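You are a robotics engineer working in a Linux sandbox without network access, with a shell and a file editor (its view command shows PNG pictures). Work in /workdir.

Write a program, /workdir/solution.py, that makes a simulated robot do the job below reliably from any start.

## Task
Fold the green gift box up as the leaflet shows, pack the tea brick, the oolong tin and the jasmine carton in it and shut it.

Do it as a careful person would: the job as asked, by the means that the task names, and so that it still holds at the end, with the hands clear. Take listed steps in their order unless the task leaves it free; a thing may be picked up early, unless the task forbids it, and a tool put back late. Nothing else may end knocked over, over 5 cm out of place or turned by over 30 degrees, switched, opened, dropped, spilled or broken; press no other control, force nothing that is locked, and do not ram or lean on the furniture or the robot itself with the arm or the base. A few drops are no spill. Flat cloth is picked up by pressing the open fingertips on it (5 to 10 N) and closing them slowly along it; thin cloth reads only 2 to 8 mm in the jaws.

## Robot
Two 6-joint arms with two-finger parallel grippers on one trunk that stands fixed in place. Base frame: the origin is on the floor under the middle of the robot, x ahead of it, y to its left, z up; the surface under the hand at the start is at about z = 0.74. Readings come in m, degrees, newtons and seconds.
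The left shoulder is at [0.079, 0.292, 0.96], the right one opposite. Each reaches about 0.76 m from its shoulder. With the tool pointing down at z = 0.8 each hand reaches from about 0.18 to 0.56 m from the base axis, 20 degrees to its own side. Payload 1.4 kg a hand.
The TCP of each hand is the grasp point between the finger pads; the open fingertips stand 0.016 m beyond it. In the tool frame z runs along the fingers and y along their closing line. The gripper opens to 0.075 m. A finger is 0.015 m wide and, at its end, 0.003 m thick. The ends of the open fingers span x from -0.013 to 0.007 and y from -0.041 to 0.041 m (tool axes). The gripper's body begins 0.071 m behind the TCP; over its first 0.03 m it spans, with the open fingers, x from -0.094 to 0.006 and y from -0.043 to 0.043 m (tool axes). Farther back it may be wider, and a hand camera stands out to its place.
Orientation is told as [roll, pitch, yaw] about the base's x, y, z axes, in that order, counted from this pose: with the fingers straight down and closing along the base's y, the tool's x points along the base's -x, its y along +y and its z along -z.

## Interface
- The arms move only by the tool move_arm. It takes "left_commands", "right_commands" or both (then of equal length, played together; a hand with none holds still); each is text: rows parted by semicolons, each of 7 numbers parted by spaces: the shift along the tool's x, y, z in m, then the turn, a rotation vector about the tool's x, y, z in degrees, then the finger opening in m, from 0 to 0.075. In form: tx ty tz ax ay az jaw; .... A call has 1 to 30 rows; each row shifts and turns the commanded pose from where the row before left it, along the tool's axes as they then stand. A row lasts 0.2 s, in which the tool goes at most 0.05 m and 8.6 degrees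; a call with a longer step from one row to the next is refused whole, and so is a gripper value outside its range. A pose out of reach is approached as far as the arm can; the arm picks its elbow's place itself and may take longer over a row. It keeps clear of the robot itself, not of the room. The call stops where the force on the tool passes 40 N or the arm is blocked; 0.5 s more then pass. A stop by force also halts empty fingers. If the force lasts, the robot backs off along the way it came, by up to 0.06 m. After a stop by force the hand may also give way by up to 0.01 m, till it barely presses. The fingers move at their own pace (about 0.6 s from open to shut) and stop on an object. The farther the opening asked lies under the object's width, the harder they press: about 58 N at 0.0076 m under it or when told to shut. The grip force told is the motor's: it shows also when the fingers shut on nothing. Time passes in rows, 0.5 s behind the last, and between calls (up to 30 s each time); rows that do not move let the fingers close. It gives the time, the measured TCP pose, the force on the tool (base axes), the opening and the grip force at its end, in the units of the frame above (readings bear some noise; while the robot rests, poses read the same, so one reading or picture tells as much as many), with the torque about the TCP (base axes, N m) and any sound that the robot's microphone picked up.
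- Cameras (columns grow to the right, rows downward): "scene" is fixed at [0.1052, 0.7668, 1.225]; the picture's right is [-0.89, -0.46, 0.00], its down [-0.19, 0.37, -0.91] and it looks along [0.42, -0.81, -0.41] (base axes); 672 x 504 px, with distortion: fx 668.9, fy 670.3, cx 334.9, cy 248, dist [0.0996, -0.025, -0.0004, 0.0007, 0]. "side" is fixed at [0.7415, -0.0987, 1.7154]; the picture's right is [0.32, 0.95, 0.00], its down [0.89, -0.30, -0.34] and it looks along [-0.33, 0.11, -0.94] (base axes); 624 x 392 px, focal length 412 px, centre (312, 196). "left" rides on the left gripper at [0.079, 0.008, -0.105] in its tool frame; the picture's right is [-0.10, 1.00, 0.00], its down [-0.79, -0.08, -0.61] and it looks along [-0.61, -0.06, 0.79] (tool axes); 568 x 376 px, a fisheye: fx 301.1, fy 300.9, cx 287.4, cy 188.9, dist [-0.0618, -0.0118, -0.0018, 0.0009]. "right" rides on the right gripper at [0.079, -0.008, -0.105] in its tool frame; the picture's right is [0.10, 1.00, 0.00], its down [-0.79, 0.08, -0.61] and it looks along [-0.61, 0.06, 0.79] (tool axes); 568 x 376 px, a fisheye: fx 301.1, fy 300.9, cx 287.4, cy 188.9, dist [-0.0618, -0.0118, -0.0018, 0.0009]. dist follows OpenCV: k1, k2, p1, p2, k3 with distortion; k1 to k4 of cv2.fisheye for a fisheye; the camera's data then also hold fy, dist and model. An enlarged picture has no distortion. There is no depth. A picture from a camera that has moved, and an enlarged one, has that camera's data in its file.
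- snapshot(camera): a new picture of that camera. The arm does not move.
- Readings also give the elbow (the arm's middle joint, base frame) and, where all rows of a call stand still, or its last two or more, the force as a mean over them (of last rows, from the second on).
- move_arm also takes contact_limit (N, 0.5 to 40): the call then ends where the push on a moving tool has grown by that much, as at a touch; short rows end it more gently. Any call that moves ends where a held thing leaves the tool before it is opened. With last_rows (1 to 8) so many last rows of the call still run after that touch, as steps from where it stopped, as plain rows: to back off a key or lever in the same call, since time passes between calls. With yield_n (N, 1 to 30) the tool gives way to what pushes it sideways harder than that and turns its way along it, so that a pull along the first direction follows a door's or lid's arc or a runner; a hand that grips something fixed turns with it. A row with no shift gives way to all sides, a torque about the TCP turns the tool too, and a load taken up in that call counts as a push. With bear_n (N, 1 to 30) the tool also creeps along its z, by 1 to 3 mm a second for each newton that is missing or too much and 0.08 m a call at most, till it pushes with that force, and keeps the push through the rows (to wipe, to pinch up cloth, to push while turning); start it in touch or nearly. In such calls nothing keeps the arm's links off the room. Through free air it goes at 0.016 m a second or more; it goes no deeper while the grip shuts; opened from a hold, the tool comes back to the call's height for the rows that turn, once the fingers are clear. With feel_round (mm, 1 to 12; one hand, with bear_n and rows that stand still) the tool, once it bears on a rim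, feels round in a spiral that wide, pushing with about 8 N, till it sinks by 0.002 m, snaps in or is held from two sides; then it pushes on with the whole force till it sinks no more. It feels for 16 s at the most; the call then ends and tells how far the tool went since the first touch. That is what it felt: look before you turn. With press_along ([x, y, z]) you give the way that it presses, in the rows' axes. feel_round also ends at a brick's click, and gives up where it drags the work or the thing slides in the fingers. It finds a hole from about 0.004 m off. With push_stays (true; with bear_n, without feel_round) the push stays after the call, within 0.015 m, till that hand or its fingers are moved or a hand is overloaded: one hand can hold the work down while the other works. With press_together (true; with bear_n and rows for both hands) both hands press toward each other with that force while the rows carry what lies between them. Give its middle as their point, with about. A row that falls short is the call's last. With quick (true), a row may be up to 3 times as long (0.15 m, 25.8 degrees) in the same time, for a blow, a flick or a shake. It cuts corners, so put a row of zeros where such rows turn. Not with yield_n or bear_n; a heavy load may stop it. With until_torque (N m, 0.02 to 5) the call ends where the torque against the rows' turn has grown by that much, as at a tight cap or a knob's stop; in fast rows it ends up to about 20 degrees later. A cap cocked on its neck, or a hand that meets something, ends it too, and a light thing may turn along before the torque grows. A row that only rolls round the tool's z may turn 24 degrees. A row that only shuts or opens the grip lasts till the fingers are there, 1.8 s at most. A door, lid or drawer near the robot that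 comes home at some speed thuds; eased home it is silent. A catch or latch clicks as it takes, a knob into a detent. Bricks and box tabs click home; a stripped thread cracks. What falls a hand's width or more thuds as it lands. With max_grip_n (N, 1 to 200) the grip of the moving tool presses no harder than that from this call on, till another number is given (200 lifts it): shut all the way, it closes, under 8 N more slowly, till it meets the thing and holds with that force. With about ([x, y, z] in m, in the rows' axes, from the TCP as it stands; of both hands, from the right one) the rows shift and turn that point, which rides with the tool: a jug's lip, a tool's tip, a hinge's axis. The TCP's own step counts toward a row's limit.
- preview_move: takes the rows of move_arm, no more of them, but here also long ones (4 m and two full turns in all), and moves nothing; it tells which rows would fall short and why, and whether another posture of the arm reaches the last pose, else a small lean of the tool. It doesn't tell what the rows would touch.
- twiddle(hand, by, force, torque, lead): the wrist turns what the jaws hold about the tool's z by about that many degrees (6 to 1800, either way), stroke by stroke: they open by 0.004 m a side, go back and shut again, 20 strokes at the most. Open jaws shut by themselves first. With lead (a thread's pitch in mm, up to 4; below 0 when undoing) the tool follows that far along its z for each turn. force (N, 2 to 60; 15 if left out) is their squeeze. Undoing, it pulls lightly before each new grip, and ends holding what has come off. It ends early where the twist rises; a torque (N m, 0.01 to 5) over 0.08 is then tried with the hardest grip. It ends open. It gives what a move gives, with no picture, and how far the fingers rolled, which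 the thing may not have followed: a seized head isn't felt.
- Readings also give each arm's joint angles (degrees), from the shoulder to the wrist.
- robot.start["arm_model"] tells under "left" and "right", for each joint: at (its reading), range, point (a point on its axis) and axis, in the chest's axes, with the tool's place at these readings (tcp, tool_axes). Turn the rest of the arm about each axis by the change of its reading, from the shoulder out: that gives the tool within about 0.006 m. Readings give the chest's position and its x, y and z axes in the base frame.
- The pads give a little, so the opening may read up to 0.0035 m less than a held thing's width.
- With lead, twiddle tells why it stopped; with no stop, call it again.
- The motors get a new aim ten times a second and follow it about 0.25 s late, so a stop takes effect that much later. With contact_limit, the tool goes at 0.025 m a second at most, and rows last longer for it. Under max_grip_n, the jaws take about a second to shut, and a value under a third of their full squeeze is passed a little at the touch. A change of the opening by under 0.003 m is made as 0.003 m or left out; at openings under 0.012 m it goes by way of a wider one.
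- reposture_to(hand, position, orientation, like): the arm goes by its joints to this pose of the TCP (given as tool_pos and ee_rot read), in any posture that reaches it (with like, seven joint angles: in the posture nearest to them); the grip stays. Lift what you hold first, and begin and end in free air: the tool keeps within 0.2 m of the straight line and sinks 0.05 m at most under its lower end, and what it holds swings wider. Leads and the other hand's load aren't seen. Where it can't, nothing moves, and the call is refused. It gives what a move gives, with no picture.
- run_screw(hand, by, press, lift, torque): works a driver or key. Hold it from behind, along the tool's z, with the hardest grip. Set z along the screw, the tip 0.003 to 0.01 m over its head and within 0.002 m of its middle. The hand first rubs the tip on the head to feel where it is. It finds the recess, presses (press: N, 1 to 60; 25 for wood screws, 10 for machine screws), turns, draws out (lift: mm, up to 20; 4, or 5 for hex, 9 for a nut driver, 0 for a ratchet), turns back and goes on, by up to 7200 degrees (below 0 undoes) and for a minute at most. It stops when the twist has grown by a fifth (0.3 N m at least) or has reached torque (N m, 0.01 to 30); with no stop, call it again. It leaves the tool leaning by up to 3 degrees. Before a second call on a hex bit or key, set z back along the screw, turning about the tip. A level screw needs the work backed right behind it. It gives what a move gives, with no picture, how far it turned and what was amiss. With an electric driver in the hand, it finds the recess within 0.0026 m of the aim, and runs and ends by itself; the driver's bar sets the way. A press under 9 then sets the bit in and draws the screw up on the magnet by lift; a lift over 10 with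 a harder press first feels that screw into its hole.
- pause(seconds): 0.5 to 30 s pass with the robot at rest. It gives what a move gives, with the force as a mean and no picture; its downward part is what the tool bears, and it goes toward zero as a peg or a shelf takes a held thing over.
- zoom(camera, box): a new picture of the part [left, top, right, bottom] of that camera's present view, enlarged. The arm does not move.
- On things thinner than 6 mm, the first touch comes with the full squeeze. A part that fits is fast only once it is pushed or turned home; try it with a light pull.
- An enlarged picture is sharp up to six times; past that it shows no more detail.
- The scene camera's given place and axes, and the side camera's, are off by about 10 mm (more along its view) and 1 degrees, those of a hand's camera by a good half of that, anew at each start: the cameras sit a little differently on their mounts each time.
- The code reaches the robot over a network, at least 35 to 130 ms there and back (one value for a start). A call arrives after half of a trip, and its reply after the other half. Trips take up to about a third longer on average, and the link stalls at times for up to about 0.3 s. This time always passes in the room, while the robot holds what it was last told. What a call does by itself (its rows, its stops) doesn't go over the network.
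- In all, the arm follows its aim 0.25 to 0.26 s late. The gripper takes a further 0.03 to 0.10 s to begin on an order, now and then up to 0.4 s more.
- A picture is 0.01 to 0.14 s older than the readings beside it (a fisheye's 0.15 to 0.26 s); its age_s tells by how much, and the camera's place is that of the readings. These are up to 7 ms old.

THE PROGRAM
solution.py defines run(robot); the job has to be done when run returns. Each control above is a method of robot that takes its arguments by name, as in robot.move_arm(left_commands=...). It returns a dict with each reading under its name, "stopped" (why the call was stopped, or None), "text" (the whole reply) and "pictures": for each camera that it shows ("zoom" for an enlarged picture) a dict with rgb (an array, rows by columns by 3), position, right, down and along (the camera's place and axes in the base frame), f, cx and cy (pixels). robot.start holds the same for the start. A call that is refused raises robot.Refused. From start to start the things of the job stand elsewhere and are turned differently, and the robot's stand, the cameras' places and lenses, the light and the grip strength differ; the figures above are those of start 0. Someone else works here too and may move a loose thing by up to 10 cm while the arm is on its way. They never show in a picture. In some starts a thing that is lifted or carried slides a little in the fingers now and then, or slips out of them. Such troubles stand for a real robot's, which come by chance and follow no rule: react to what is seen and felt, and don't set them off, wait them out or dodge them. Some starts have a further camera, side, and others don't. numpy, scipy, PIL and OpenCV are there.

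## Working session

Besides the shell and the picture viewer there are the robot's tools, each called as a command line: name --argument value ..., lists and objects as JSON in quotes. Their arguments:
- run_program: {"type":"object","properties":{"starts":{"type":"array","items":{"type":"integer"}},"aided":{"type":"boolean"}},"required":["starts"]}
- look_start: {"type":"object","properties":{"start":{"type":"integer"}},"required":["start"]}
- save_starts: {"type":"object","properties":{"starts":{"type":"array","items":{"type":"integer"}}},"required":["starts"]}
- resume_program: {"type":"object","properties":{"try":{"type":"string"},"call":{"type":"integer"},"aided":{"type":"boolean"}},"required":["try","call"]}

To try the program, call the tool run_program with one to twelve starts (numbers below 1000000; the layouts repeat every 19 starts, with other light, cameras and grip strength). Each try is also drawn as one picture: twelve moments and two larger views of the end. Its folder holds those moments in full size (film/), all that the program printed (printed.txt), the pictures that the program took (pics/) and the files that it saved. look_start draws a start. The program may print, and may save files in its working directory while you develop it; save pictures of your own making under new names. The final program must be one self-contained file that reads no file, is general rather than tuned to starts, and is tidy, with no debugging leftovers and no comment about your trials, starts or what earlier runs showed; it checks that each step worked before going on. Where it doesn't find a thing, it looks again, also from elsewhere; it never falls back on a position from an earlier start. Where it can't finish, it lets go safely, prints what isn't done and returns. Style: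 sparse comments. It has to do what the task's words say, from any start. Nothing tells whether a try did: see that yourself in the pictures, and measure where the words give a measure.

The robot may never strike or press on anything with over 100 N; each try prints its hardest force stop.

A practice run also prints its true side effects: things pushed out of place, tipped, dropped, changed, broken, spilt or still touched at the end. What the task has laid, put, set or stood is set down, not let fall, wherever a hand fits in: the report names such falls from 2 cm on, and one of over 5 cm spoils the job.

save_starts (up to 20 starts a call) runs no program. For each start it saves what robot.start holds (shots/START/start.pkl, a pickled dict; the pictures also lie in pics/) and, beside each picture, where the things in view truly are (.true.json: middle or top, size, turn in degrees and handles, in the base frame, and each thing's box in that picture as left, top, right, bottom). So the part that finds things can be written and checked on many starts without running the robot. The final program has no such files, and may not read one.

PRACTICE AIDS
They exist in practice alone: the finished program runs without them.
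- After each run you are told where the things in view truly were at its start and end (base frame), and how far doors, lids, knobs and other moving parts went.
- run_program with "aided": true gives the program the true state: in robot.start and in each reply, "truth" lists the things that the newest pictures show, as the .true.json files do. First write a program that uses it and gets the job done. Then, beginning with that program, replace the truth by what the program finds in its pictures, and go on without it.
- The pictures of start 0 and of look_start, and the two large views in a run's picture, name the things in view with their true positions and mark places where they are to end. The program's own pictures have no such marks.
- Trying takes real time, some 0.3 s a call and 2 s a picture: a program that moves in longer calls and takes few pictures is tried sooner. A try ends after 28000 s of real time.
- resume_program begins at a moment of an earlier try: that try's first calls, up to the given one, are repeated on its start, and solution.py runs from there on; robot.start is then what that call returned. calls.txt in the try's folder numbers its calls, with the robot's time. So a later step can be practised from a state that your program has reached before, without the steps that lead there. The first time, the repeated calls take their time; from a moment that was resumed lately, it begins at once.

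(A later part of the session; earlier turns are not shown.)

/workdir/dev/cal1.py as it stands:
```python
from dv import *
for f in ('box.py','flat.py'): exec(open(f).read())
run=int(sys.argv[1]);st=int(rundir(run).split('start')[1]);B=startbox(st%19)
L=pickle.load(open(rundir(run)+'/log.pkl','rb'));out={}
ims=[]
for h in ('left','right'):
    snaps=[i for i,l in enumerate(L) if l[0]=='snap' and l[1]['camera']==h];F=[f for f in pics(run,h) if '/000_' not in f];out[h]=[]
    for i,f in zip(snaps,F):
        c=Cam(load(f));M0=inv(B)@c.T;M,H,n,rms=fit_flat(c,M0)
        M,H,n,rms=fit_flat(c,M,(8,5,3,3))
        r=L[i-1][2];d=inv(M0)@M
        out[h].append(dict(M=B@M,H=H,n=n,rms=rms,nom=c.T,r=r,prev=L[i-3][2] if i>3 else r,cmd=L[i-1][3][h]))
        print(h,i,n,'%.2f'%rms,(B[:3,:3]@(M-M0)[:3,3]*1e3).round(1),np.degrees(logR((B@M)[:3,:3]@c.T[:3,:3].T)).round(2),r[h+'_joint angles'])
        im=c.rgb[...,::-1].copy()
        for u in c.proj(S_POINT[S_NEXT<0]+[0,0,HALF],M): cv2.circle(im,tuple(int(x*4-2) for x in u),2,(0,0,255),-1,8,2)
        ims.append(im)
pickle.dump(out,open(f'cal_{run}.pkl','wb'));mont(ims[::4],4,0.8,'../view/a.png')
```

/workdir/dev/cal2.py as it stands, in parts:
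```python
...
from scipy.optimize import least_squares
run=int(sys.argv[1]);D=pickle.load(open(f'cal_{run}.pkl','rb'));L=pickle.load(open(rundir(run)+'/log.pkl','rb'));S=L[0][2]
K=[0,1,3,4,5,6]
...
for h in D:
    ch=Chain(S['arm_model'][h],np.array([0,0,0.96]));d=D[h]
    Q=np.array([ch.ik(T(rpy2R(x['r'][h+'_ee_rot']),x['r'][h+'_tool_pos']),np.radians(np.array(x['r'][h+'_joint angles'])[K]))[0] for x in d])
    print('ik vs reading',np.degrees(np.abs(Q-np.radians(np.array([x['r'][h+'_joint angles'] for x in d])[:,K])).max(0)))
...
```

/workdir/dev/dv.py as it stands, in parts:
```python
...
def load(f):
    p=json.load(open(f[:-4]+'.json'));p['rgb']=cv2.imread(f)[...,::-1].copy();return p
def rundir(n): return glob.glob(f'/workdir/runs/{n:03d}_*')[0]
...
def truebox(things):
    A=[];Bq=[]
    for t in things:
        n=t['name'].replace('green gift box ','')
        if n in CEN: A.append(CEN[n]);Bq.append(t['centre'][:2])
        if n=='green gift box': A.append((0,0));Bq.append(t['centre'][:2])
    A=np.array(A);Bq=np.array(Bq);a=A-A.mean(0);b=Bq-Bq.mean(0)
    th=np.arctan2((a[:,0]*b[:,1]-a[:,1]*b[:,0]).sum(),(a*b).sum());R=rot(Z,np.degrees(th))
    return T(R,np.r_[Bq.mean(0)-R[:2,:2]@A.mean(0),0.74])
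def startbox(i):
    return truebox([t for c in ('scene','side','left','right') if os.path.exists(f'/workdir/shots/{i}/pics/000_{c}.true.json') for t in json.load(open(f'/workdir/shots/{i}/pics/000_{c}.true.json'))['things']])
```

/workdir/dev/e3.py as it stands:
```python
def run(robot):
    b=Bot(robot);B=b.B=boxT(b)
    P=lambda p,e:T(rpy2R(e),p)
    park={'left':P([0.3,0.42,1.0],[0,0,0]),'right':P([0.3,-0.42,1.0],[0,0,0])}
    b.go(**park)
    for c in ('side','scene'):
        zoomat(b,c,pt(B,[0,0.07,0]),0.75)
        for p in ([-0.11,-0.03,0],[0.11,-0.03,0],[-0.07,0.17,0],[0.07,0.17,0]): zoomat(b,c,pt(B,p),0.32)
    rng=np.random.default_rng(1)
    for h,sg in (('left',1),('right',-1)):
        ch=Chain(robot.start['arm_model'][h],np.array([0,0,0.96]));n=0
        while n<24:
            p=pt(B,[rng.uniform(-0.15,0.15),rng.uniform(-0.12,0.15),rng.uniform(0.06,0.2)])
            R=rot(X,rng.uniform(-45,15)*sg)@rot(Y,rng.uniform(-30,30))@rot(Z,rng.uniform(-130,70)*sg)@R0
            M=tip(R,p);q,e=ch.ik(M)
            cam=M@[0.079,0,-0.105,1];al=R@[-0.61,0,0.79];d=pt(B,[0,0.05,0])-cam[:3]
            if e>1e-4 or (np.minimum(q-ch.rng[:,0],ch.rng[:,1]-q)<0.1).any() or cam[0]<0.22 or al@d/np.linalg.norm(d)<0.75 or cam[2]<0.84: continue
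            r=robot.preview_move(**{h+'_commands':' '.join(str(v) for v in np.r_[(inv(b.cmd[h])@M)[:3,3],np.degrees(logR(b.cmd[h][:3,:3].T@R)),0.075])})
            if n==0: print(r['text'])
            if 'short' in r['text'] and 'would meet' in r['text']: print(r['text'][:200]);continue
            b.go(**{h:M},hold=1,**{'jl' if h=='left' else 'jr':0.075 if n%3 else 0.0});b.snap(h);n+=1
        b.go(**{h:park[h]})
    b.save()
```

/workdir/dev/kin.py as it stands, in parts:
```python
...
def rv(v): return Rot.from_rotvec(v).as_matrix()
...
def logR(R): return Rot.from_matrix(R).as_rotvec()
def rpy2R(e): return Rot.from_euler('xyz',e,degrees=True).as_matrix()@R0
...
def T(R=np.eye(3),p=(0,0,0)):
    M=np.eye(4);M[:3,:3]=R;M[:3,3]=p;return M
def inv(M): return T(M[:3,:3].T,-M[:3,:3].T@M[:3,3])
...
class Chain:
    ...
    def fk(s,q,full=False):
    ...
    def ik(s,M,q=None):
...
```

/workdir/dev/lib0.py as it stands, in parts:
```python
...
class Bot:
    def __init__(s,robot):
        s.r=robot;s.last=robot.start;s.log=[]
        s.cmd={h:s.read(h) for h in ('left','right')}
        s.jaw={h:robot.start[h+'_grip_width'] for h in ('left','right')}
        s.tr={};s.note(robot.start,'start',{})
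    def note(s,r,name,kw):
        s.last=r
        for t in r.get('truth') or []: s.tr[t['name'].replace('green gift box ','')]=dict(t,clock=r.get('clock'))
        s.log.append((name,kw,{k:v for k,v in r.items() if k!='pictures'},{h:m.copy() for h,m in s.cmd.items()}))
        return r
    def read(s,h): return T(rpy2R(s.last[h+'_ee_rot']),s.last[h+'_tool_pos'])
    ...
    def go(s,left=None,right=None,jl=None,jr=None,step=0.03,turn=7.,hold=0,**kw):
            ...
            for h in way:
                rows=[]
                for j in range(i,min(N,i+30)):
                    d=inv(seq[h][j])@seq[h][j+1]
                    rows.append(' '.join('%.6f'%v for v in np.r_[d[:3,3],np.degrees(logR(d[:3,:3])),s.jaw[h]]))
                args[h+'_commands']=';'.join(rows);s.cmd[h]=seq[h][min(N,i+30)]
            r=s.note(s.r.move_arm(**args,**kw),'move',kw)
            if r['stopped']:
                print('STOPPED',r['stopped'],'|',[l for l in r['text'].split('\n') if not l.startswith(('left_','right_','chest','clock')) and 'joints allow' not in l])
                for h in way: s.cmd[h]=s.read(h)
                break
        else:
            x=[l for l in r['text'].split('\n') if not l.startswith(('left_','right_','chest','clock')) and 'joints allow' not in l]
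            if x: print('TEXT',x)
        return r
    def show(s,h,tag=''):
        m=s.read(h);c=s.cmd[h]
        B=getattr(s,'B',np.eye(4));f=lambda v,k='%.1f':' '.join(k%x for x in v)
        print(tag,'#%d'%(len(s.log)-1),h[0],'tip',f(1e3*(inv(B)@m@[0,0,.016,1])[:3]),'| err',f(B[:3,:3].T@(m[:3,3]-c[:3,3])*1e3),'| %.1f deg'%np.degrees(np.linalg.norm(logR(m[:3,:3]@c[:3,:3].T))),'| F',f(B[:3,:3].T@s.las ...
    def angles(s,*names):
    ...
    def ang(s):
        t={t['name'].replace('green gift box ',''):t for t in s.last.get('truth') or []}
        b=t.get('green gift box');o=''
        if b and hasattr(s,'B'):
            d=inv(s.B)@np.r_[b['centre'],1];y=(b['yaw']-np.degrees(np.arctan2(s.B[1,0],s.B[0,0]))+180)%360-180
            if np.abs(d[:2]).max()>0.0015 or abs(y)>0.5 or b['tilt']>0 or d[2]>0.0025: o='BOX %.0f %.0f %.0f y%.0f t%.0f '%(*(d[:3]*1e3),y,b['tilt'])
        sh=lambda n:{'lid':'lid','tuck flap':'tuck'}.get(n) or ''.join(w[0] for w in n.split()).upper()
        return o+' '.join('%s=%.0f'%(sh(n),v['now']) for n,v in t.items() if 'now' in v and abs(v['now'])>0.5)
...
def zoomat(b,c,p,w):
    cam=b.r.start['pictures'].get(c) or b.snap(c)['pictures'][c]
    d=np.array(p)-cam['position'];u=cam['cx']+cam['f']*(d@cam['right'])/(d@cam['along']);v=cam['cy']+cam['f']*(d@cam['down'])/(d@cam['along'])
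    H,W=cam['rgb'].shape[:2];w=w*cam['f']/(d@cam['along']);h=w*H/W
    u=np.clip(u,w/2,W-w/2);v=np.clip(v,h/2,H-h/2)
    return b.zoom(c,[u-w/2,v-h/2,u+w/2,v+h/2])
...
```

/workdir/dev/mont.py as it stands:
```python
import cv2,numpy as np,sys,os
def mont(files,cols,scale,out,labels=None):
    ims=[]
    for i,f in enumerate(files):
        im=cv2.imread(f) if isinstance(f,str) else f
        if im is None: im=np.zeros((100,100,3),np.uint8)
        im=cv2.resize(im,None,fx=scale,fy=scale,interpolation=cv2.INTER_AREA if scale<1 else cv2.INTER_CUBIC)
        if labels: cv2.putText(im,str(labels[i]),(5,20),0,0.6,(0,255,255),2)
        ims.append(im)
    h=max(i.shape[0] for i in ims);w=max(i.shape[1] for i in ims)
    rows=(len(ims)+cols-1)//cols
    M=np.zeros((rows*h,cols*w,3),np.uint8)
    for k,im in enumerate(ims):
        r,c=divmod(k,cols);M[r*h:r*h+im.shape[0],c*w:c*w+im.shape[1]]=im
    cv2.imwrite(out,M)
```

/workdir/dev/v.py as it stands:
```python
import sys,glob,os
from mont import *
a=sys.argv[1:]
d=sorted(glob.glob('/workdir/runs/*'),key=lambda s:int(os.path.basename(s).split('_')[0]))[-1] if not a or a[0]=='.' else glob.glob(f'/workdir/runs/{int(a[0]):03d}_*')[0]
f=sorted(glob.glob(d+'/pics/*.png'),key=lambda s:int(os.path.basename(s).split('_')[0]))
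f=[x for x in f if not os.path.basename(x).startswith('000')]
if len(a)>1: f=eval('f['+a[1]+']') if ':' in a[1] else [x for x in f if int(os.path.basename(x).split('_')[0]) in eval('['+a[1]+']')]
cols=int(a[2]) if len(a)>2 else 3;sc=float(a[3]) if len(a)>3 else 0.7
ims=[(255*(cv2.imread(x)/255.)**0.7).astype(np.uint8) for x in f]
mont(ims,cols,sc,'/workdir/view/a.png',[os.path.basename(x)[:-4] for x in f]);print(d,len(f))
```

```bash
cd /workdir/dev; cat > stiff.py <<'E'
from dv import *
K=[0,1,3,4,5,6];E=[];Tq=[];V=[];GG=[]
for run in (3,4,5,6):
    L=pickle.load(open(rundir(run)+'/log.pkl','rb'));S=L[0][2]
    for h in ('left','right'):
        ch=Chain(S['arm_model'][h],np.array([0,0,0.96]));bad=False
        for n,kw,r,cmd in L:
            if n!='move': continue
            if h+' hand out of reach' in r['text']: bad=True
            if bad: continue
            q0=np.radians(np.array(r[h+'_joint angles'])[K]);q=ch.ik(T(rpy2R(r[h+'_ee_rot']),r[h+'_tool_pos']),q0)[0];qc=ch.ik(cmd[h],q0)[0]
            J=ch.fk(q,True)[1];E.append(qc-q);Tq.append(-J.T@np.r_[r[h+'_contact_force'],r[h+'_wrist_torque']])
E=np.array(E);Tq=np.array(Tq)
import PIL.Image
ims=[]
for j in range(6):
    k=(E[:,j]@Tq[:,j])/(E[:,j]@E[:,j]);print(j,'k',k,'corr',np.corrcoef(E[:,j],Tq[:,j])[0,1],'e deg pct',np.degrees(np.percentile(E[:,j],[1,10,50,90,99])).round(2))
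    im=np.full((300,300,3),255,np.uint8);se=np.abs(E[:,j]).max();st=np.abs(Tq[:,j]).max()
    for e,t in zip(E[:,j],Tq[:,j]): cv2.circle(im,(int(150+140*e/se),int(150-140*t/st)),2,(0,0,0),-1)
    cv2.putText(im,'%.2fdeg %.2fNm'%(np.degrees(se),st),(5,290),0,0.6,(0,0,255));ims.append(im)
mont(ims,6,1,'../view/a.png')
E
python3 stiff.py
```

```text
0 k 17.299142156509003 corr 0.2045898061056992 e deg pct [-0.59 -0.34  0.08  0.33  0.41]
1 k 66.80116586375995 corr 0.9207399596631903 e deg pct [-0.73 -0.37  0.18  1.89  4.1 ]
2 k 68.13247926258866 corr 0.4941536449903598 e deg pct [-0.81 -0.39 -0.12  0.82  0.99]
3 k 11.459776853306005 corr 0.17802533827546782 e deg pct [-2.42 -1.6   0.1   0.48  0.82]
4 k 14.72992724677659 corr 0.6956114808146597 e deg pct [-0.77 -0.64  0.01  1.03  1.48]
5 k 11.080258753558983 corr 0.47521722494378194 e deg pct [-0.71 -0.57 -0.1   0.29  0.54]
```

View /workdir/view/a.png

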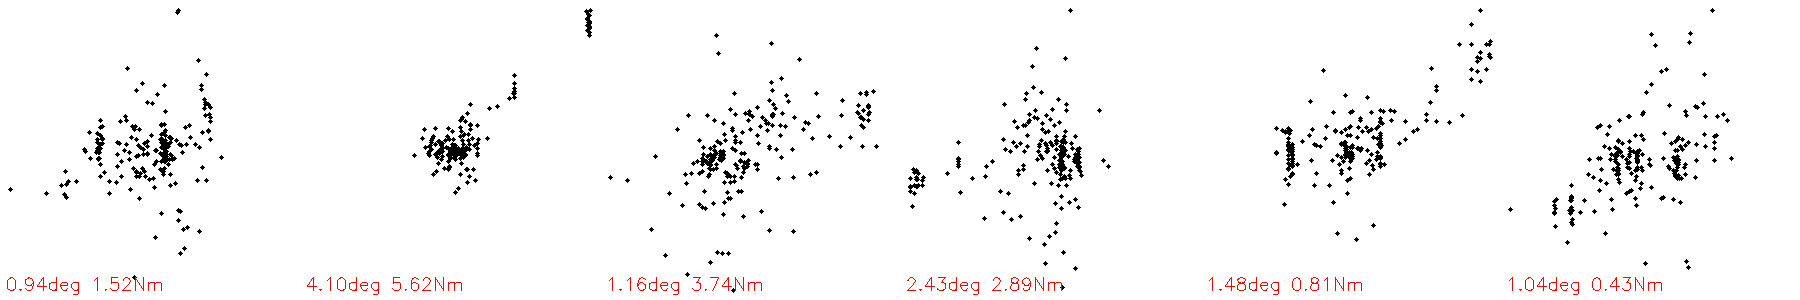

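```bash
cd /workdir/dev
cat > lib1.py <<'E'
import pickle,time
KP=np.array([80,80,80,10,10,10.]);JJ=[0,1,3,4,5,6]
L_,R_='left','right'
class Arm:
    def __init__(s,name,start):
        s.name=name;s.ch=Chain(start['arm_model'][name],np.array([0,0,0.96]));s.off=np.zeros(6);s.update(start)
        s.qc=s.q.copy();s.jaw=s.width
    def update(s,r):
        h=s.name;s.q=s.ch.ik(T(rpy2R(r[h+'_ee_rot']),r[h+'_tool_pos']),np.radians(np.array(r[h+'_joint angles'])[JJ]))[0];s.width=r[h+'_grip_width']
    def pose(s): return s.ch.fk(s.q+s.off)
    def solve(s,M,F=None,seed=None,at=(0,0,0.016)):
        q,e=s.ch.ik(M,(s.qc if seed is None else seed)+s.off)
        if e>1e-3: print('IK FAIL',s.name,round(e,4),np.degrees(q).round())
        if F is not None:
            J=s.ch.fk(q,True)[1];q=q+J.T@np.r_[F,np.cross(M[:3,:3]@np.array(at),F)]/KP
        return q-s.off
    def force(s):
        M,J,_=s.ch.fk(s.q,True);Jt=J[:3]+np.cross(J[3:].T,M[:3,2]*0.016).T;w=1/np.array([.5,.5,.5,.08,.08,.08])
        return np.linalg.lstsq(Jt.T*w[:,None],KP*(s.qc-s.q)*w,rcond=None)[0]
class W:
    "waypoint: tool pose in the box frame, force on the world in the box frame, jaw"
    def __init__(s,M,F=None,jaw=None,at=(0,0,0.016)): s.M=M;s.F=F;s.jaw=jaw;s.at=at
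class Bot:
    def __init__(s,robot):
        s.r=robot;s.last=robot.start;s.log=[];s.B=np.eye(4);s.tr={};s.n=0
        s.arm={h:Arm(h,robot.start) for h in (L_,R_)};s.note(robot.start,'start',{});s.cams=dict(robot.start.get('pictures',{}))
    def note(s,r,name,kw):
        s.last={**s.last,**r};s.n+=name!='start'
        if 'left_tool_pos' in r:
            for a in s.arm.values(): a.update(r)
        for t in r.get('truth') or []: s.tr[t['name'].replace('green gift box ','')]=t
        s.log.append((name,kw,{k:v for k,v in r.items() if k!='pictures'},{h:(a.q.copy(),a.qc.copy()) for h,a in s.arm.items()}))
        return r
    def snap(s,c): return s.note(s.r.snapshot(camera=c),'snap',{'camera':c})
    def zoom(s,c,box): return s.note(s.r.zoom(camera=c,box=[float(b) for b in box]),'zoom',{'camera':c})
    def go(s,left=None,right=None,step=0.03,turn=7.,hold=0,**kw):
        way={h:(w if isinstance(w,list) else [w]) for h,w in ((L_,left),(R_,right)) if w is not None}
        n=max(len(w) for w in way.values());seq={h:[(s.arm[h].qc,s.arm[h].jaw)] for h in way}
        for i in range(n):
            tg={};k=1
            for h in way:
                a=s.arm[h];w=way[h][min(i,len(way[h])-1)];w=w if isinstance(w,W) else W(w);q0,j0=seq[h][-1]
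                q=q0 if w.M is None else a.solve(s.B@w.M,None if w.F is None else s.B[:3,:3]@np.array(w.F,float),q0,w.at)
                tg[h]=(q,j0 if w.jaw is None else w.jaw)
                P=[a.ch.fk(q0+(q-q0)*u) for u in np.linspace(0,1,7)]
                for A,Bq in zip(P,P[1:]): k=max(k,6*np.linalg.norm(Bq[:3,3]-A[:3,3])/step,6*np.degrees(np.linalg.norm(logR(A[:3,:3].T@Bq[:3,:3])))/turn)
            k=int(np.ceil(k-1e-6))
            for h in way:
                q0=seq[h][-1][0];seq[h]+=[(q0+(tg[h][0]-q0)*j/k,tg[h][1]) for j in range(1,k+1)]
        for h in way: seq[h]+=[seq[h][-1]]*hold
        N=len(seq[h])-1
        for i in range(0,N,30):
            args={}
            for h in way:
                a=s.arm[h];part=seq[h][i:i+31];P=[a.ch.fk(q) for q,_ in part];rows=[]
                for A,Bq,(q,j) in zip(P,P[1:],part[1:]):
                    d=inv(A)@Bq;rows.append(' '.join('%.6f'%v for v in np.r_[d[:3,3],np.degrees(logR(d[:3,:3])),j]))
                args[h+'_commands']=';'.join(rows);a.qc,a.jaw=part[-1]
            r=s.note(s.r.move_arm(**args,**kw),'move',kw)
            x=[l for l in r['text'].split('\n') if not l.startswith(('left_','right_','chest','clock')) and 'joints allow' not in l]
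            if x: print('TEXT #%d'%s.n,[l[:260] for l in x])
            for h in way:
                if r['stopped'] or h+' hand out of reach' in r['text']: s.arm[h].qc=s.arm[h].q.copy()
            if r['stopped']: print('STOPPED',r['stopped']);break
        return r
    def tip(s,h,off=(0,0,0.016)): return pt(inv(s.B)@s.arm[h].pose(),off)
    def show(s,h,tag='',off=(0,0,0.016)):
        a=s.arm[h];f=lambda v,k='%.1f':' '.join(k%x for x in v)
        print(tag,'#%d'%s.n,h[0],'tip',f(1e3*s.tip(h,off)),'| f',f(s.B[:3,:3].T@a.force()),'g%.1f'%(1e3*a.width),s.ang())
    def ang(s):
        t={t['name'].replace('green gift box ',''):t for t in s.last.get('truth') or []}
        b=t.get('green gift box');o=''
        if b:
            d=inv(s.B)@np.r_[b['centre'],1];y=(b['yaw']-np.degrees(np.arctan2(s.B[1,0],s.B[0,0]))+180)%360-180
            if np.abs(d[:2]).max()>0.0015 or abs(y)>1 or b['tilt']>0 or d[2]>0.0025: o='BOX %.0f %.0f %.0f y%.0f t%.0f '%(*(d[:3]*1e3),y,b['tilt'])
        sh=lambda n:{'lid':'lid','tuck flap':'tuck'}.get(n) or ''.join(w[0] for w in n.split()).upper()
        return o+' '.join('%s=%.0f'%(sh(n),v['now']) for n,v in sorted(t.items()) if 'now' in v and abs(v['now'])>0.5)
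    def save(s): pickle.dump(s.log,open('log.pkl','wb'))
    def look(s,c,p,w):
        cam=s.cams.get(c) or s.snap(c)['pictures'][c];s.cams[c]=cam
        d=pt(s.B,p)-cam['position'];u=cam['cx']+cam['f']*(d@cam['right'])/(d@cam['along']);v=cam['cy']+cam['f']*(d@cam['down'])/(d@cam['along'])
        H,W=cam['rgb'].shape[:2];w=w*cam['f']/(d@cam['along']);h=w*H/W
        u=np.clip(u,w/2,W-w/2);v=np.clip(v,h/2,H-h/2)
        return s.zoom(c,[u-w/2,v-h/2,u+w/2,v+h/2])
np.set_printoptions(suppress=True,precision=4,linewidth=200)
def tool(zdir,xdir):
    z=np.asarray(zdir,float);z=z/np.linalg.norm(z);x=np.asarray(xdir,float);x=x-z*(x@z);x/=np.linalg.norm(x)
    return np.c_[x,np.cross(z,x),z]
def tip(R,p,off=(0,0,0.016)): return T(R,np.asarray(p,float)-R@np.asarray(off))
def pt(M,p): return M[:3,:3]@np.asarray(p,float)+M[:3,3]
def setup(robot,st):
    b=Bot(robot);b.B=np.array(CAL[st]['B'])
    for h in b.arm: b.arm[h].off=np.radians(CAL[st][h])
    return b
E
cat > mk.sh <<'E'
#!/bin/bash
cd /workdir/dev; cat kin.py lib1.py cals.py "$@" > ../solution.py
E
cat > cal3.py <<'E'
from dv import *
from scipy.optimize import least_squares
run=int(sys.argv[1]);D=pickle.load(open(f'cal_{run}.pkl','rb'));L=pickle.load(open(rundir(run)+'/log.pkl','rb'));S=L[0][2]
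st=int(rundir(run).split('start')[1]);K=[0,1,3,4,5,6];o={'B':startbox(st%19).round(5).tolist()}
for h in D:
    ch=Chain(S['arm_model'][h],np.array([0,0,0.96]));d=[x for x in D[h] if x['n']>200]
    Q=np.array([ch.ik(T(rpy2R(x['r'][h+'_ee_rot']),x['r'][h+'_tool_pos']),np.radians(np.array(x['r'][h+'_joint angles'])[K]))[0] for x in d])
    mounts=[inv(ch.fk(q))@x['nom'] for q,x in zip(Q,d)]
    def res(x):
        e=[inv(dd['M'])@ch.fk(q+x[:6])@mt@T(rv(x[9:]),x[6:9]) for q,dd,mt in zip(Q,d,mounts)]
        return np.r_[np.ravel([np.r_[a[:3,3]/0.0007,logR(a[:3,:3])/0.003] for a in e]),x[:6]/0.05,x[6:9]/[.004,.004,.012],x[9:]/0.008]
    s=least_squares(res,np.zeros(12),loss='soft_l1');o[h]=np.degrees(s.x[:6]).round(3).tolist();o[h+'_mount']=s.x[6:].round(5).tolist();print(h,len(d),s.cost,o[h],s.x[6:9]*1e3,np.degrees(s.x[9:]))
open('cals.py','a').write(f'CAL[{st}]={o}\n')
E
echo "CAL={}" > cals.py; python3 cal3.py 6
python3 - <<'E'
s=open('e3.py').read().replace("    for c in ('side','scene'):","    for c in ():").replace('n<24','n<12').replace("if n==0: print(r['text'])","")
s=s.replace("or cam[2]<0.84:","or cam[2]<0.84 or np.degrees(q[3])>70:")
open('e3.py','w').write(s)
E
cat kin.py lib0.py e3.py > ../solution.py
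```

```text
left 24 111.26763998799741 [-0.605, 0.886, -0.946, 1.803, 1.06, 4.777] [ 1.5086 -3.1239  2.8654] [ 0.0851 -0.0989 -0.3083]
right 24 66.91162472997918 [0.273, -0.448, 0.799, -0.569, 1.405, 3.076] [  0.4983   0.9893 -15.1936] [0.3374 0.3202 0.3119]
```

run_program --starts '[8]' --aided true

```text
start 8: the program ran to its end; ended at 80 s after 75 calls; force stops 0; side effects: none; picture: runs/007_start8/film.png
truly, at the start (base frame, m): green gift box middle [0.427, 0.009, 0.741], turned -89.0 degrees; tea brick middle [0.618, 0.309, 0.75], turned -127.0 degrees; green gift box inside top [0.431, 0.009, 0.743], turned -89.0 degrees; oolong tin middle [0.34, 0.336, 0.751], turned 2.0 degrees; jasmine carton middle [0.609, -0.303, 0.751], turned -91.0 degrees; green gift box left inner wall middle [0.424, 0.196, 0.741], turned to 0.0 degrees (shut 90.0, open 0.0); green gift box left front ear middle [0.343, 0.121, 0.741], turned to -0.0 degrees (shut 90.0, open 0.0); green gift box left wall top middle [0.424, 0.164, 0.741], turned to 0.0 degrees (shut 90.0, open 0.0); green gift box left outer wall middle [0.425, 0.132, 0.741], turned to -0.0 degrees (shut 90.0, open 0.0); green gift box right front ear middle [0.347, -0.106, 0.741], turned to -0.0 degrees (shut 90.0, open 0.0); green gift box right outer wall middle [0.429, -0.113, 0.741], turned to -0.0 degrees (shut 90.0, open 0.0); green gift box right wall top middle [0.43, -0.146, 0.741], turned to 0.0 degrees (shut 90.0, open 0.0); green gift box front wall middle [0.344, 0.008, 0.741], turned to 0.0 degrees (shut 90.0, open 0.0); green gift box right inner wall middle [0.43, -0.177, 0.741], turned to 0.0 degrees (shut 90.0, open 0.0); green gift box left back ear middle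 [0.507, 0.124, 0.741], turned to 0.0 degrees (shut 90.0, open 0.0); green gift box right back ear middle [0.511, -0.103, 0.741], turned to 0.0 degrees (shut 90.0, open 0.0)
truly, at the end (base frame, m): green gift box middle [0.427, 0.009, 0.741], turned -89.0 degrees; tea brick middle [0.618, 0.309, 0.75], turned -127.0 degrees; green gift box inside top [0.431, 0.009, 0.743], turned -89.0 degrees; oolong tin middle [0.34, 0.336, 0.751], turned 2.0 degrees; jasmine carton middle [0.609, -0.303, 0.751], turned -91.0 degrees; green gift box right front ear middle [0.347, -0.106, 0.741], turned to -0.0 degrees (shut 90.0, open 0.0); green gift box right wall top middle [0.43, -0.146, 0.741], turned to 0.0 degrees (shut 90.0, open 0.0); green gift box right inner wall middle [0.43, -0.177, 0.741], turned to 0.0 degrees (shut 90.0, open 0.0); green gift box front wall middle [0.344, 0.008, 0.741], turned to 0.0 degrees (shut 90.0, open 0.0); green gift box right outer wall middle [0.429, -0.113, 0.741], turned to -0.0 degrees (shut 90.0, open 0.0); green gift box right back ear middle [0.511, -0.103, 0.741], turned to 0.0 degrees (shut 90.0, open 0.0); green gift box left front ear middle [0.343, 0.121, 0.741], turned to -0.0 degrees (shut 90.0, open 0.0); green gift box back wall middle [0.51, 0.011, 0.741], turned to -0.0 degrees (shut 90.0, open 0.0); green gift box left outer wall middle [0.425, 0.132, 0.741], turned to -0.0 degrees (shut 90.0, open 0.0); green gift box right lid wing middle [0.594, -0.091, 0.741], turned to 0.0 degrees (shut 90.0, open 0.0); green gift box left wall top middle [0.424, 0.164, 0.741], turned to 0.0 degrees (shut 90.0, open 0.0)
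truly, parts that move: green gift box left inner wall turns from 90 (shut) to 0 (open) degrees: 0 at the start, 0 to 0 on the way, 0 at the end; green gift box left front ear turns from 90 (shut) to 0 (open) degrees: -0 at the start, -0 to -0 on the way, -0 at the end; green gift box left wall top turns from 90 (shut) to 0 (open) degrees: 0 at the start, 0 to 0 on the way, 0 at the end; green gift box left outer wall turns from 90 (shut) to 0 (open) degrees: -0 at the start, -0 to -0 on the way, -0 at the end; green gift box right front ear turns from 90 (shut) to 0 (open) degrees: -0 at the start, -0 to -0 on the way, -0 at the end; green gift box right outer wall turns from 90 (shut) to 0 (open) degrees: -0 at the start, -0 to -0 on the way, -0 at the end; green gift box right wall top turns from 90 (shut) to 0 (open) degrees: 0 at the start, 0 to 0 on the way, 0 at the end; green gift box front wall turns from 90 (shut) to 0 (open) degrees: 0 at the start, 0 to 0 on the way, 0 at the end
TEXT ['left hand out of reach, approached as far as the arm can: row 3 (row 3: joint 4 at its end (1 is at the shoulder); short by 0.005 m and 2.0 degrees)']
TEXT ["left hand out of reach, approached as far as the arm can: row 6 (row 6: the arm can't take that pose from this posture; short by 0.008 m and 1.0 degrees)"]
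TEXT ['left hand out of reach, approached as far as the arm can: row 8 (row 8: joint 6 at its end (1 is at the shoulder); short by 0.009 m and 5.0 degrees)']
TEXT ["left hand out of reach, approached as far as the arm can: row 2 (row 2: the arm can't take that pose from this posture; short by 0.01 m and 2.0 degrees)"]
TEXT ["right hand out of reach, approached as far as the arm can: row 18 (row 18: the arm can't take that pose from this posture; short by 0.004 m and 6.0 degrees)"]
TEXT ['right hand out of reach, approached as far as the arm can: row 6 (row 6: joint 6 at its end (1 is at the shoulder); short by 0.015 m and 4.0 degrees)']
TEXT ["right hand out of reach, approached as far as the arm can: row 6 (row 6: the arm would meet the robot's body; short by 0.02 m and 3.0 degrees)"]
```

```bash
cd /workdir/dev; python3 cal1.py 7 | cut -c1-70 | awk 'NR%4==0'; python3 cal3.py 7
cat > e4.py <<'E'
def run(robot):
    b=setup(robot,8)
    RL=tool([0.7,0,-1],[-1,0,0]);RR=tool([-0.0,0.2,-1],[1,0,0]);x=0.06
    b.go(left=W(tip(RL,[-0.06,0,0.1]),jaw=0),right=W(tip(RR,[x,-0.12,0.1]),jaw=0))
    b.go(left=tip(RL,[-0.06,0,0.015]),right=tip(RR,[x,-0.12,0.015]));b.show(L_);b.show(R_)
    b.go(left=[tip(RL,[-0.06,0,0.003]),W(tip(RL,[-0.06,0,0.003]),[0,0,-15])],right=W(tip(RR,[x,-0.12,0.0]),[0,0,-2]),step=0.008);b.show(L_);b.show(R_)
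    b.look('scene',[0,-0.03,0.02],0.35)
    for f in (1,2,3,4):
        b.go(right=W(tip(RR,[x,-0.1135,0.0]),[0,f,-1]));b.show(R_,f)
    b.look('scene',[x,-0.11,0.01],0.1)
    for z in (0,0.003,0.006,0.01,0.015):
        b.go(right=W(tip(RR,[x,-0.054-np.sqrt(0.0595**2-z*z),z]),[0,4,1]));b.show(R_,z)
    b.look('scene',[x,-0.11,0.01],0.1)
    b.look('scene',[0,-0.03,0.02],0.35)
    for a in (30,45,60,75,90):
        r=0.05;t=np.radians(a)
        b.go(right=tip(RR,[x,-0.057-r*np.cos(t),r*np.sin(t)-0.005]),step=0.006);b.show(R_,a)
    b.look('scene',[0,-0.03,0.02],0.35)
    for y in (-0.064,-0.074,-0.084,-0.094):
        b.go(right=tip(RR,[x,y,0.04]),step=0.006);b.show(R_,y)
    b.save()
E
./mk.sh e4.py
```

```text
left 9 489 0.35 [-15.7  -8.4  -7.6] [ 1.88 -3.89 -2.76] [1.9, 49.1, 0.
left 17 521 0.36 [-5.5 -4.2  0.9] [ 2.07 -3.82 -1.23] [24.6, 30.2, 0.0
left 25 0 9.00 [0. 0. 0.] [-0.  0.  0.] [10.0, 35.8, 0.0, 43.2, 60.0, 
right 34 532 0.34 [-11.9   1.3   3. ] [ 0.07  0.36 -2.84] [14.4, 33.9,
right 42 546 0.30 [-5.2 -3.8  6.9] [ 2.89 -0.58 -3.33] [25.2, 23.4, 0.
right 50 423 0.29 [-4.6 -3.8 10.8] [ 3.51 -0.2  -2.5 ] [23.6, 38.3, 0.
left 10 64.83473817573454 [1.77, -1.501, 2.698, -3.742, 2.691, -0.839] [-1.3995 -2.7368 -5.4678] [ 0.4132 -0.0233  0.0727]
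right 12 72.13828523169582 [0.793, -1.857, 3.299, -4.031, 1.029, 4.438] [-0.2212  2.5235 -0.0287] [-0.2615  0.5216  0.5364]
```

run_program --starts '[8]' --aided true

```text
start 8: the program ran to its end; ended at 25 s after 26 calls; force stops 0; side effects: gift box is still touched; picture: runs/008_start8/film.png
truly, at the start (base frame, m): green gift box middle [0.427, 0.009, 0.741], turned -89.0 degrees; tea brick middle [0.618, 0.309, 0.75], turned -127.0 degrees; green gift box inside top [0.431, 0.009, 0.743], turned -89.0 degrees; oolong tin middle [0.34, 0.336, 0.751], turned 2.0 degrees; jasmine carton middle [0.609, -0.303, 0.751], turned -91.0 degrees; green gift box left inner wall middle [0.424, 0.196, 0.741], turned to 0.0 degrees (shut 90.0, open 0.0); green gift box left front ear middle [0.343, 0.121, 0.741], turned to -0.0 degrees (shut 90.0, open 0.0); green gift box left wall top middle [0.424, 0.164, 0.741], turned to 0.0 degrees (shut 90.0, open 0.0); green gift box left outer wall middle [0.425, 0.132, 0.741], turned to -0.0 degrees (shut 90.0, open 0.0); green gift box right front ear middle [0.347, -0.106, 0.741], turned to -0.0 degrees (shut 90.0, open 0.0); green gift box right outer wall middle [0.429, -0.113, 0.741], turned to -0.0 degrees (shut 90.0, open 0.0); green gift box right wall top middle [0.43, -0.146, 0.741], turned to 0.0 degrees (shut 90.0, open 0.0); green gift box front wall middle [0.344, 0.008, 0.741], turned to 0.0 degrees (shut 90.0, open 0.0); green gift box right inner wall middle [0.43, -0.177, 0.741], turned to 0.0 degrees (shut 90.0, open 0.0); green gift box left back ear middle [0.507, 0.124, 0.741], turned to 0.0 degrees (shut 90.0, open 0.0); green gift box right back ear middle [0.511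, -0.103, 0.741], turned to 0.0 degrees (shut 90.0, open 0.0)
truly, at the end (base frame, m): green gift box middle [0.428, 0.009, 0.741], turned -88.0 degrees; tea brick middle [0.618, 0.309, 0.75], turned -127.0 degrees; green gift box inside top [0.432, 0.009, 0.743], turned -88.0 degrees; oolong tin middle [0.34, 0.336, 0.751], turned 2.0 degrees; jasmine carton middle [0.609, -0.303, 0.751], turned -91.0 degrees; green gift box left outer wall middle [0.425, 0.132, 0.741], turned to 0.0 degrees (shut 90.0, open 0.0); green gift box right front ear middle [0.349, -0.107, 0.742], turned to -0.0 degrees (shut 90.0, open 0.0); green gift box front wall middle [0.345, 0.007, 0.742], turned to 0.1 degrees (shut 90.0, open 0.0); green gift box left wall top middle [0.424, 0.164, 0.742], turned to -0.0 degrees (shut 90.0, open 0.0); green gift box left back ear middle [0.506, 0.125, 0.741], turned to 0.0 degrees (shut 90.0, open 0.0); green gift box left front ear middle [0.343, 0.12, 0.742], turned to 0.0 degrees (shut 90.0, open 0.0); green gift box back wall middle [0.511, 0.011, 0.741], turned to 0.0 degrees (shut 90.0, open 0.0); green gift box left inner wall middle [0.423, 0.196, 0.742], turned to -0.0 degrees (shut 90.0, open 0.0); green gift box right outer wall middle [0.431, -0.113, 0.742], turned to 0.0 degrees (shut 90.0, open 0.0); green gift box right wall top middle [0.432, -0.146, 0.742], turned to -0.0 degrees (shut 90.0, open 0.0); green gift box left lid wing middle [0.59, 0.117, 0.741], turned to 0.0 degrees (shut 90.0, open 0.0)
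truly, parts that move: green gift box left inner wall turns from 90 (shut) to 0 (open) degrees: 0 at the start, 0 to 0 on the way, -0 at the end; green gift box left front ear turns from 90 (shut) to 0 (open) degrees: -0 at the start, -0 to -0 on the way, 0 at the end; green gift box left wall top turns from 90 (shut) to 0 (open) degrees: 0 at the start, 0 to 0 on the way, -0 at the end; green gift box left outer wall turns from 90 (shut) to 0 (open) degrees: -0 at the start, -0 to -0 on the way, 0 at the end; green gift box right front ear turns from 90 (shut) to 0 (open) degrees: -0 at the start, -0 to -0 on the way, -0 at the end; green gift box right outer wall turns from 90 (shut) to 0 (open) degrees: -0 at the start, -0 to -0 on the way, 0 at the end; green gift box right wall top turns from 90 (shut) to 0 (open) degrees: 0 at the start, 0 to 0 on the way, -0 at the end; green gift box front wall turns from 90 (shut) to 0 (open) degrees: 0 at the start, 0 to 0.1 on the way, 0.1 at the end
 #2 l tip -60.0 0.8 18.3 | f 0.8 0.2 -1.6 g0.0 
 #2 r tip 58.8 -120.3 17.1 | f 0.3 0.5 -1.3 g0.0 
 #3 l tip -64.0 0.3 2.4 | f 0.9 -1.0 -14.9 g0.0 
 #3 r tip 60.0 -121.6 -0.3 | f 0.2 0.3 -2.0 g0.0 
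1 #5 r tip 58.9 -112.0 0.7 | f 0.1 0.6 -1.0 g0.0 
2 #6 r tip 58.3 -110.2 0.7 | f 0.1 1.3 -0.7 g0.0 
3 #7 r tip 58.4 -109.8 0.7 | f 0.1 2.2 -0.6 g0.0 
4 #8 r tip 58.2 -108.9 1.0 | f 0.1 3.1 -0.7 g0.0 
0 #10 r tip 57.6 -108.3 2.4 | f 0.0 3.3 0.4 g0.0 BOX 0 1 1 y1 t0 
0.003 #11 r tip 55.8 -95.8 9.5 | f -0.3 1.0 0.6 g0.0 BOX 0 1 1 y1 t0 
0.006 #12 r tip 51.5 -92.3 12.7 | f 0.0 0.5 1.0 g0.0 BOX 0 1 1 y1 t0 
0.01 #13 r tip 50.8 -89.9 17.1 | f 0.2 -0.0 1.4 g0.0 BOX 0 1 1 y1 t0 
0.015 #14 r tip 51.0 -88.6 21.9 | f 0.2 -0.1 1.6 g0.0 BOX 0 1 1 y1 t0 
30 #17 r tip 58.7 -100.1 21.4 | f 0.2 -0.2 -0.5 g0.0 BOX 0 1 1 y1 t0 
45 #18 r tip 61.7 -93.8 27.3 | f -0.3 -0.7 1.6 g0.0 BOX 0 1 1 y1 t0 
60 #19 r tip 61.6 -83.2 35.6 | f -0.3 -0.6 1.4 g0.0 BOX 0 1 1 y1 t0 
75 #20 r tip 60.2 -69.6 44.6 | f -0.0 -0.3 -0.5 g0.0 BOX 0 1 1 y1 t0 
90 #21 r tip 59.9 -57.2 46.2 | f -0.1 -0.2 -0.5 g0.0 BOX 0 1 1 y1 t0 
-0.064 #23 r tip 62.1 -62.0 41.4 | f -0.4 -0.3 -0.4 g0.0 BOX 0 1 1 y1 t0 
-0.074 #24 r tip 62.0 -73.6 37.9 | f -0.5 -0.4 0.9 g0.0 BOX 0 1 1 y1 t0 
-0.084 #25 r tip 61.8 -83.8 37.9 | f -0.4 -0.3 1.0 g0.0 BOX 0 1 1 y1 t0 
-0.094 #26 r tip 61.5 -94.0 38.5 | f -0.3 -0.1 0.7 g0.0 BOX 0 1 1 y1 t0
```

```bash
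cd /workdir/dev; python3 v.py . : 5 0.55
```

```text
/workdir/runs/008_start8 5
```

View /workdir/view/a.png

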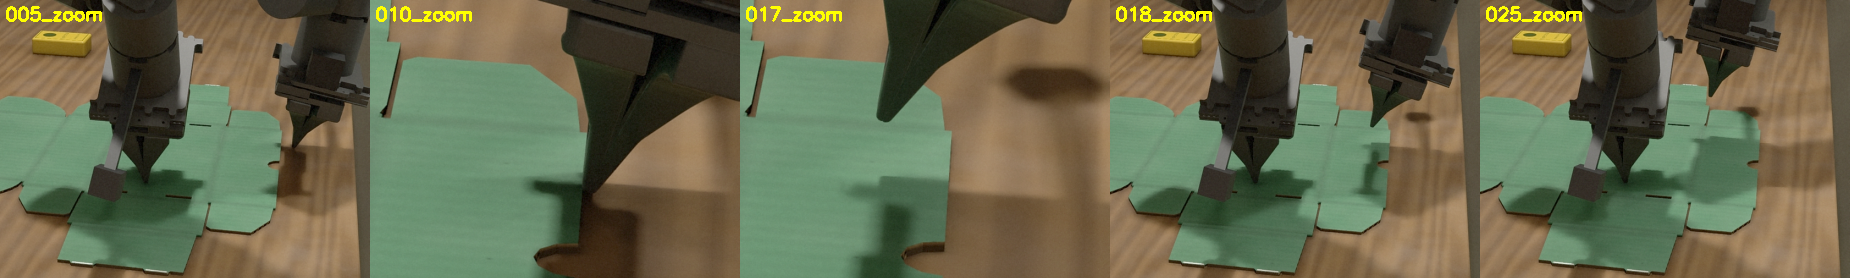

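```bash
cd /workdir/dev; cat > e5.py <<'E'
def run(robot):
    b=setup(robot,8)
    RL=tool([0.6,0,-1],[-1,0,0]);hp=[-0.02,0.0,0.003]
    b.go(left=W(tip(RL,[-0.02,0,0.1]),jaw=0.075),right=W(tip(tool(-Z,X),[0.2,-0.1,0.1]),jaw=0.075))
    b.go(left=[tip(RL,[-0.02,0,0.015]),tip(RL,hp),W(tip(RL,hp),[0,0,-22])],step=0.01);b.show(L_)
    b.snap('scene')
    # right inner wall's end, lower finger as a spatula
    for tilt,f in ((10,5),(35,5),(55,5)):
        t=np.radians(tilt);R=tool([-np.sin(t),0,-np.cos(t)],[0,-1,0]);sg=np.sign(R[0,1]);o=(0,sg*0.039,0.016)
        b.go(right=[tip(R,[0.225,0,0.03],o),tip(R,[0.225,0,0.005],o)])
        b.go(right=W(tip(R,[0.222,0,0.0],o),[0,0,-2],at=o),step=0.005);b.show(R_,tilt,o)
        b.go(right=W(tip(R,[0.214,0,0.0],o),[-2,0,-1],at=o),step=0.005);b.show(R_,'',o)
        b.go(right=W(tip(R,[0.214,0,0.0],o),[-f,0,-1],at=o),step=0.005);b.show(R_,'',o)
        b.look('side',[0.2,0,0.0],0.2)
        for fz in (0,1,2,3,5):
            b.go(right=W(tip(R,[0.214,0,0.0],o),[-f,0,fz],at=o),step=0.005);b.show(R_,fz,o)
        b.look('side',[0.2,0,0.0],0.2)
        b.go(right=[tip(R,[0.235,0,0.03],o)]);b.show(R_,'out',o)
    b.save()
E
./mk.sh e5.py
```

```text
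(no output)
```

run_program --starts '[8]' --aided true

```text
start 8: the program ran to its end; ended at 41 s after 39 calls; force stops 0; side effects: gift box is still touched; picture: runs/009_start8/film.png
truly, at the start (base frame, m): green gift box middle [0.427, 0.009, 0.741], turned -89.0 degrees; tea brick middle [0.618, 0.309, 0.75], turned -127.0 degrees; green gift box inside top [0.431, 0.009, 0.743], turned -89.0 degrees; oolong tin middle [0.34, 0.336, 0.751], turned 2.0 degrees; jasmine carton middle [0.609, -0.303, 0.751], turned -91.0 degrees; green gift box left inner wall middle [0.424, 0.196, 0.741], turned to 0.0 degrees (shut 90.0, open 0.0); green gift box left front ear middle [0.343, 0.121, 0.741], turned to -0.0 degrees (shut 90.0, open 0.0); green gift box left wall top middle [0.424, 0.164, 0.741], turned to 0.0 degrees (shut 90.0, open 0.0); green gift box left outer wall middle [0.425, 0.132, 0.741], turned to -0.0 degrees (shut 90.0, open 0.0); green gift box right front ear middle [0.347, -0.106, 0.741], turned to -0.0 degrees (shut 90.0, open 0.0); green gift box right outer wall middle [0.429, -0.113, 0.741], turned to -0.0 degrees (shut 90.0, open 0.0); green gift box right wall top middle [0.43, -0.146, 0.741], turned to 0.0 degrees (shut 90.0, open 0.0); green gift box front wall middle [0.344, 0.008, 0.741], turned to 0.0 degrees (shut 90.0, open 0.0); green gift box right inner wall middle [0.43, -0.177, 0.741], turned to 0.0 degrees (shut 90.0, open 0.0); green gift box left back ear middle [0.507, 0.124, 0.741], turned to 0.0 degrees (shut 90.0, open 0.0); green gift box right back ear middle [0.511, -0.103, 0.741], turned to 0.0 degrees (shut 90.0, open 0.0)
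truly, at the end (base frame, m): green gift box middle [0.427, 0.009, 0.741], turned -89.0 degrees; tea brick middle [0.618, 0.309, 0.75], turned -127.0 degrees; green gift box inside top [0.431, 0.009, 0.743], turned -89.0 degrees; oolong tin middle [0.34, 0.336, 0.751], turned 2.0 degrees; jasmine carton middle [0.609, -0.303, 0.751], turned -91.0 degrees; green gift box right inner wall middle [0.43, -0.177, 0.742], turned to 0.5 degrees (shut 90.0, open 0.0); green gift box back wall middle [0.51, 0.011, 0.741], turned to 0.0 degrees (shut 90.0, open 0.0); green gift box front wall middle [0.344, 0.008, 0.742], turned to 0.0 degrees (shut 90.0, open 0.0); green gift box left outer wall middle [0.425, 0.132, 0.741], turned to 0.0 degrees (shut 90.0, open 0.0); green gift box right wall top middle [0.43, -0.146, 0.742], turned to 0.4 degrees (shut 90.0, open 0.0); green gift box left back ear middle [0.506, 0.124, 0.741], turned to 0.0 degrees (shut 90.0, open 0.0); green gift box left front ear middle [0.343, 0.121, 0.742], turned to 0.0 degrees (shut 90.0, open 0.0); green gift box right outer wall middle [0.429, -0.113, 0.741], turned to 0.0 degrees (shut 90.0, open 0.0); green gift box left wall top middle [0.424, 0.164, 0.742], turned to -0.0 degrees (shut 90.0, open 0.0); green gift box right front ear middle [0.347, -0.106, 0.742], turned to 0.0 degrees (shut 90.0, open 0.0); green gift box left inner wall middle [0.424, 0.196, 0.742], turned to -0.0 degrees (shut 90.0, open 0.0)
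truly, parts that move: green gift box left inner wall turns from 90 (shut) to 0 (open) degrees: 0 at the start, 0 to 0 on the way, -0 at the end; green gift box left front ear turns from 90 (shut) to 0 (open) degrees: -0 at the start, -0 to -0 on the way, 0 at the end; green gift box left wall top turns from 90 (shut) to 0 (open) degrees: 0 at the start, 0 to 0 on the way, -0 at the end; green gift box left outer wall turns from 90 (shut) to 0 (open) degrees: -0 at the start, -0 to -0 on the way, 0 at the end; green gift box right front ear turns from 90 (shut) to 0 (open) degrees: -0 at the start, -0 to -0 on the way, 0 at the end; green gift box right outer wall turns from 90 (shut) to 0 (open) degrees: -0 at the start, -0 to 8.1 on the way, 0 at the end; green gift box right wall top turns from 90 (shut) to 0 (open) degrees: 0 at the start, 0 to 5.4 on the way, 0.4 at the end; green gift box front wall turns from 90 (shut) to 0 (open) degrees: 0 at the start, 0 to 0 on the way, 0 at the end
 #2 l tip -28.1 -2.3 -0.1 | f 1.0 -1.4 -21.6 g74.8 
10 #5 r tip 224.0 0.9 -0.8 | f -0.7 -0.2 -1.6 g75.0 
 #6 r tip 210.4 -0.2 -0.5 | f -1.3 0.0 -0.8 g75.0 
 #7 r tip 209.3 0.1 -0.1 | f -4.3 0.1 -0.9 g75.0 
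0 #9 r tip 209.4 0.0 -0.0 | f -4.1 0.1 0.0 g75.0 
1 #10 r tip 209.3 0.1 0.4 | f -4.0 0.2 0.8 g75.0 
2 #11 r tip 209.2 0.3 2.0 | f -4.0 0.3 0.9 g75.0 ROW=1
3 #12 r tip 209.0 0.1 3.3 | f -3.9 0.4 1.3 g75.0 ROW=2
5 #13 r tip 209.1 0.2 7.9 | f -4.0 0.4 1.4 g75.0 RIW=1 ROW=3 RWT=1
out #15 r tip 233.8 -0.6 27.4 | f 0.5 0.2 1.0 g75.0 RIW=1 RWT=1
35 #17 r tip 223.7 -0.6 0.0 | f -0.8 0.1 -2.0 g75.0 RIW=1 RWT=1
 #18 r tip 208.7 -1.7 0.8 | f -1.2 0.4 -0.7 g75.0 RIW=1 RWT=1
 #19 r tip 201.3 -1.9 2.4 | f -2.4 0.0 -0.1 g75.0 RIW=2 ROW=4 RWT=2
0 #21 r tip 199.1 -1.5 3.5 | f -1.7 -0.1 0.4 g75.0 RIW=2 ROW=5 RWT=3
1 #22 r tip 198.2 -2.0 4.5 | f -1.6 0.1 0.9 g75.0 RIW=3 ROW=5 RWT=3
2 #23 r tip 198.0 -2.4 4.9 | f -1.5 0.2 1.7 g75.0 RIW=3 ROW=6 RWT=3
3 #24 r tip 196.8 -1.6 7.6 | f -1.3 -0.1 1.9 g75.0 RIW=4 ROW=6 RWT=4
5 #25 r tip 195.1 -2.1 13.2 | f -1.8 0.3 1.6 g75.0 RIW=5 ROW=8 RWT=5
out #27 r tip 233.0 -1.0 26.6 | f 1.2 0.1 1.4 g75.0 RIW=1 RWT=1
55 #29 r tip 224.3 1.5 1.4 | f -1.3 0.0 -2.2 g75.0 RIW=1 RWT=1
 #30 r tip 212.0 1.0 2.0 | f -2.0 0.0 -1.1 g75.0 RIW=1 RWT=1
 #31 r tip 206.8 -1.0 2.1 | f -3.4 0.2 -0.2 g75.0 RIW=1 RWT=1
0 #33 r tip 206.6 -1.9 2.6 | f -3.2 0.1 0.7 g75.0 RIW=1 RWT=1
1 #34 r tip 201.2 -1.9 8.9 | f -2.5 0.4 -0.0 g75.0 
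2 #35 r tip 193.5 -4.1 13.3 | f 0.3 -0.3 0.8 g75.0 
3 #36 r tip 191.2 -3.8 17.6 | f 0.3 0.2 0.6 g75.0 
5 #37 r tip 187.9 -3.1 24.2 | f 0.5 0.1 0.8 g75.0 
out #39 r tip 233.9 -2.9 26.9 | f 1.1 0.0 0.8 g75.0
```

```bash
cd /workdir/dev; python3 v.py . : 4 0.6
```

```text
/workdir/runs/009_start8 7
```

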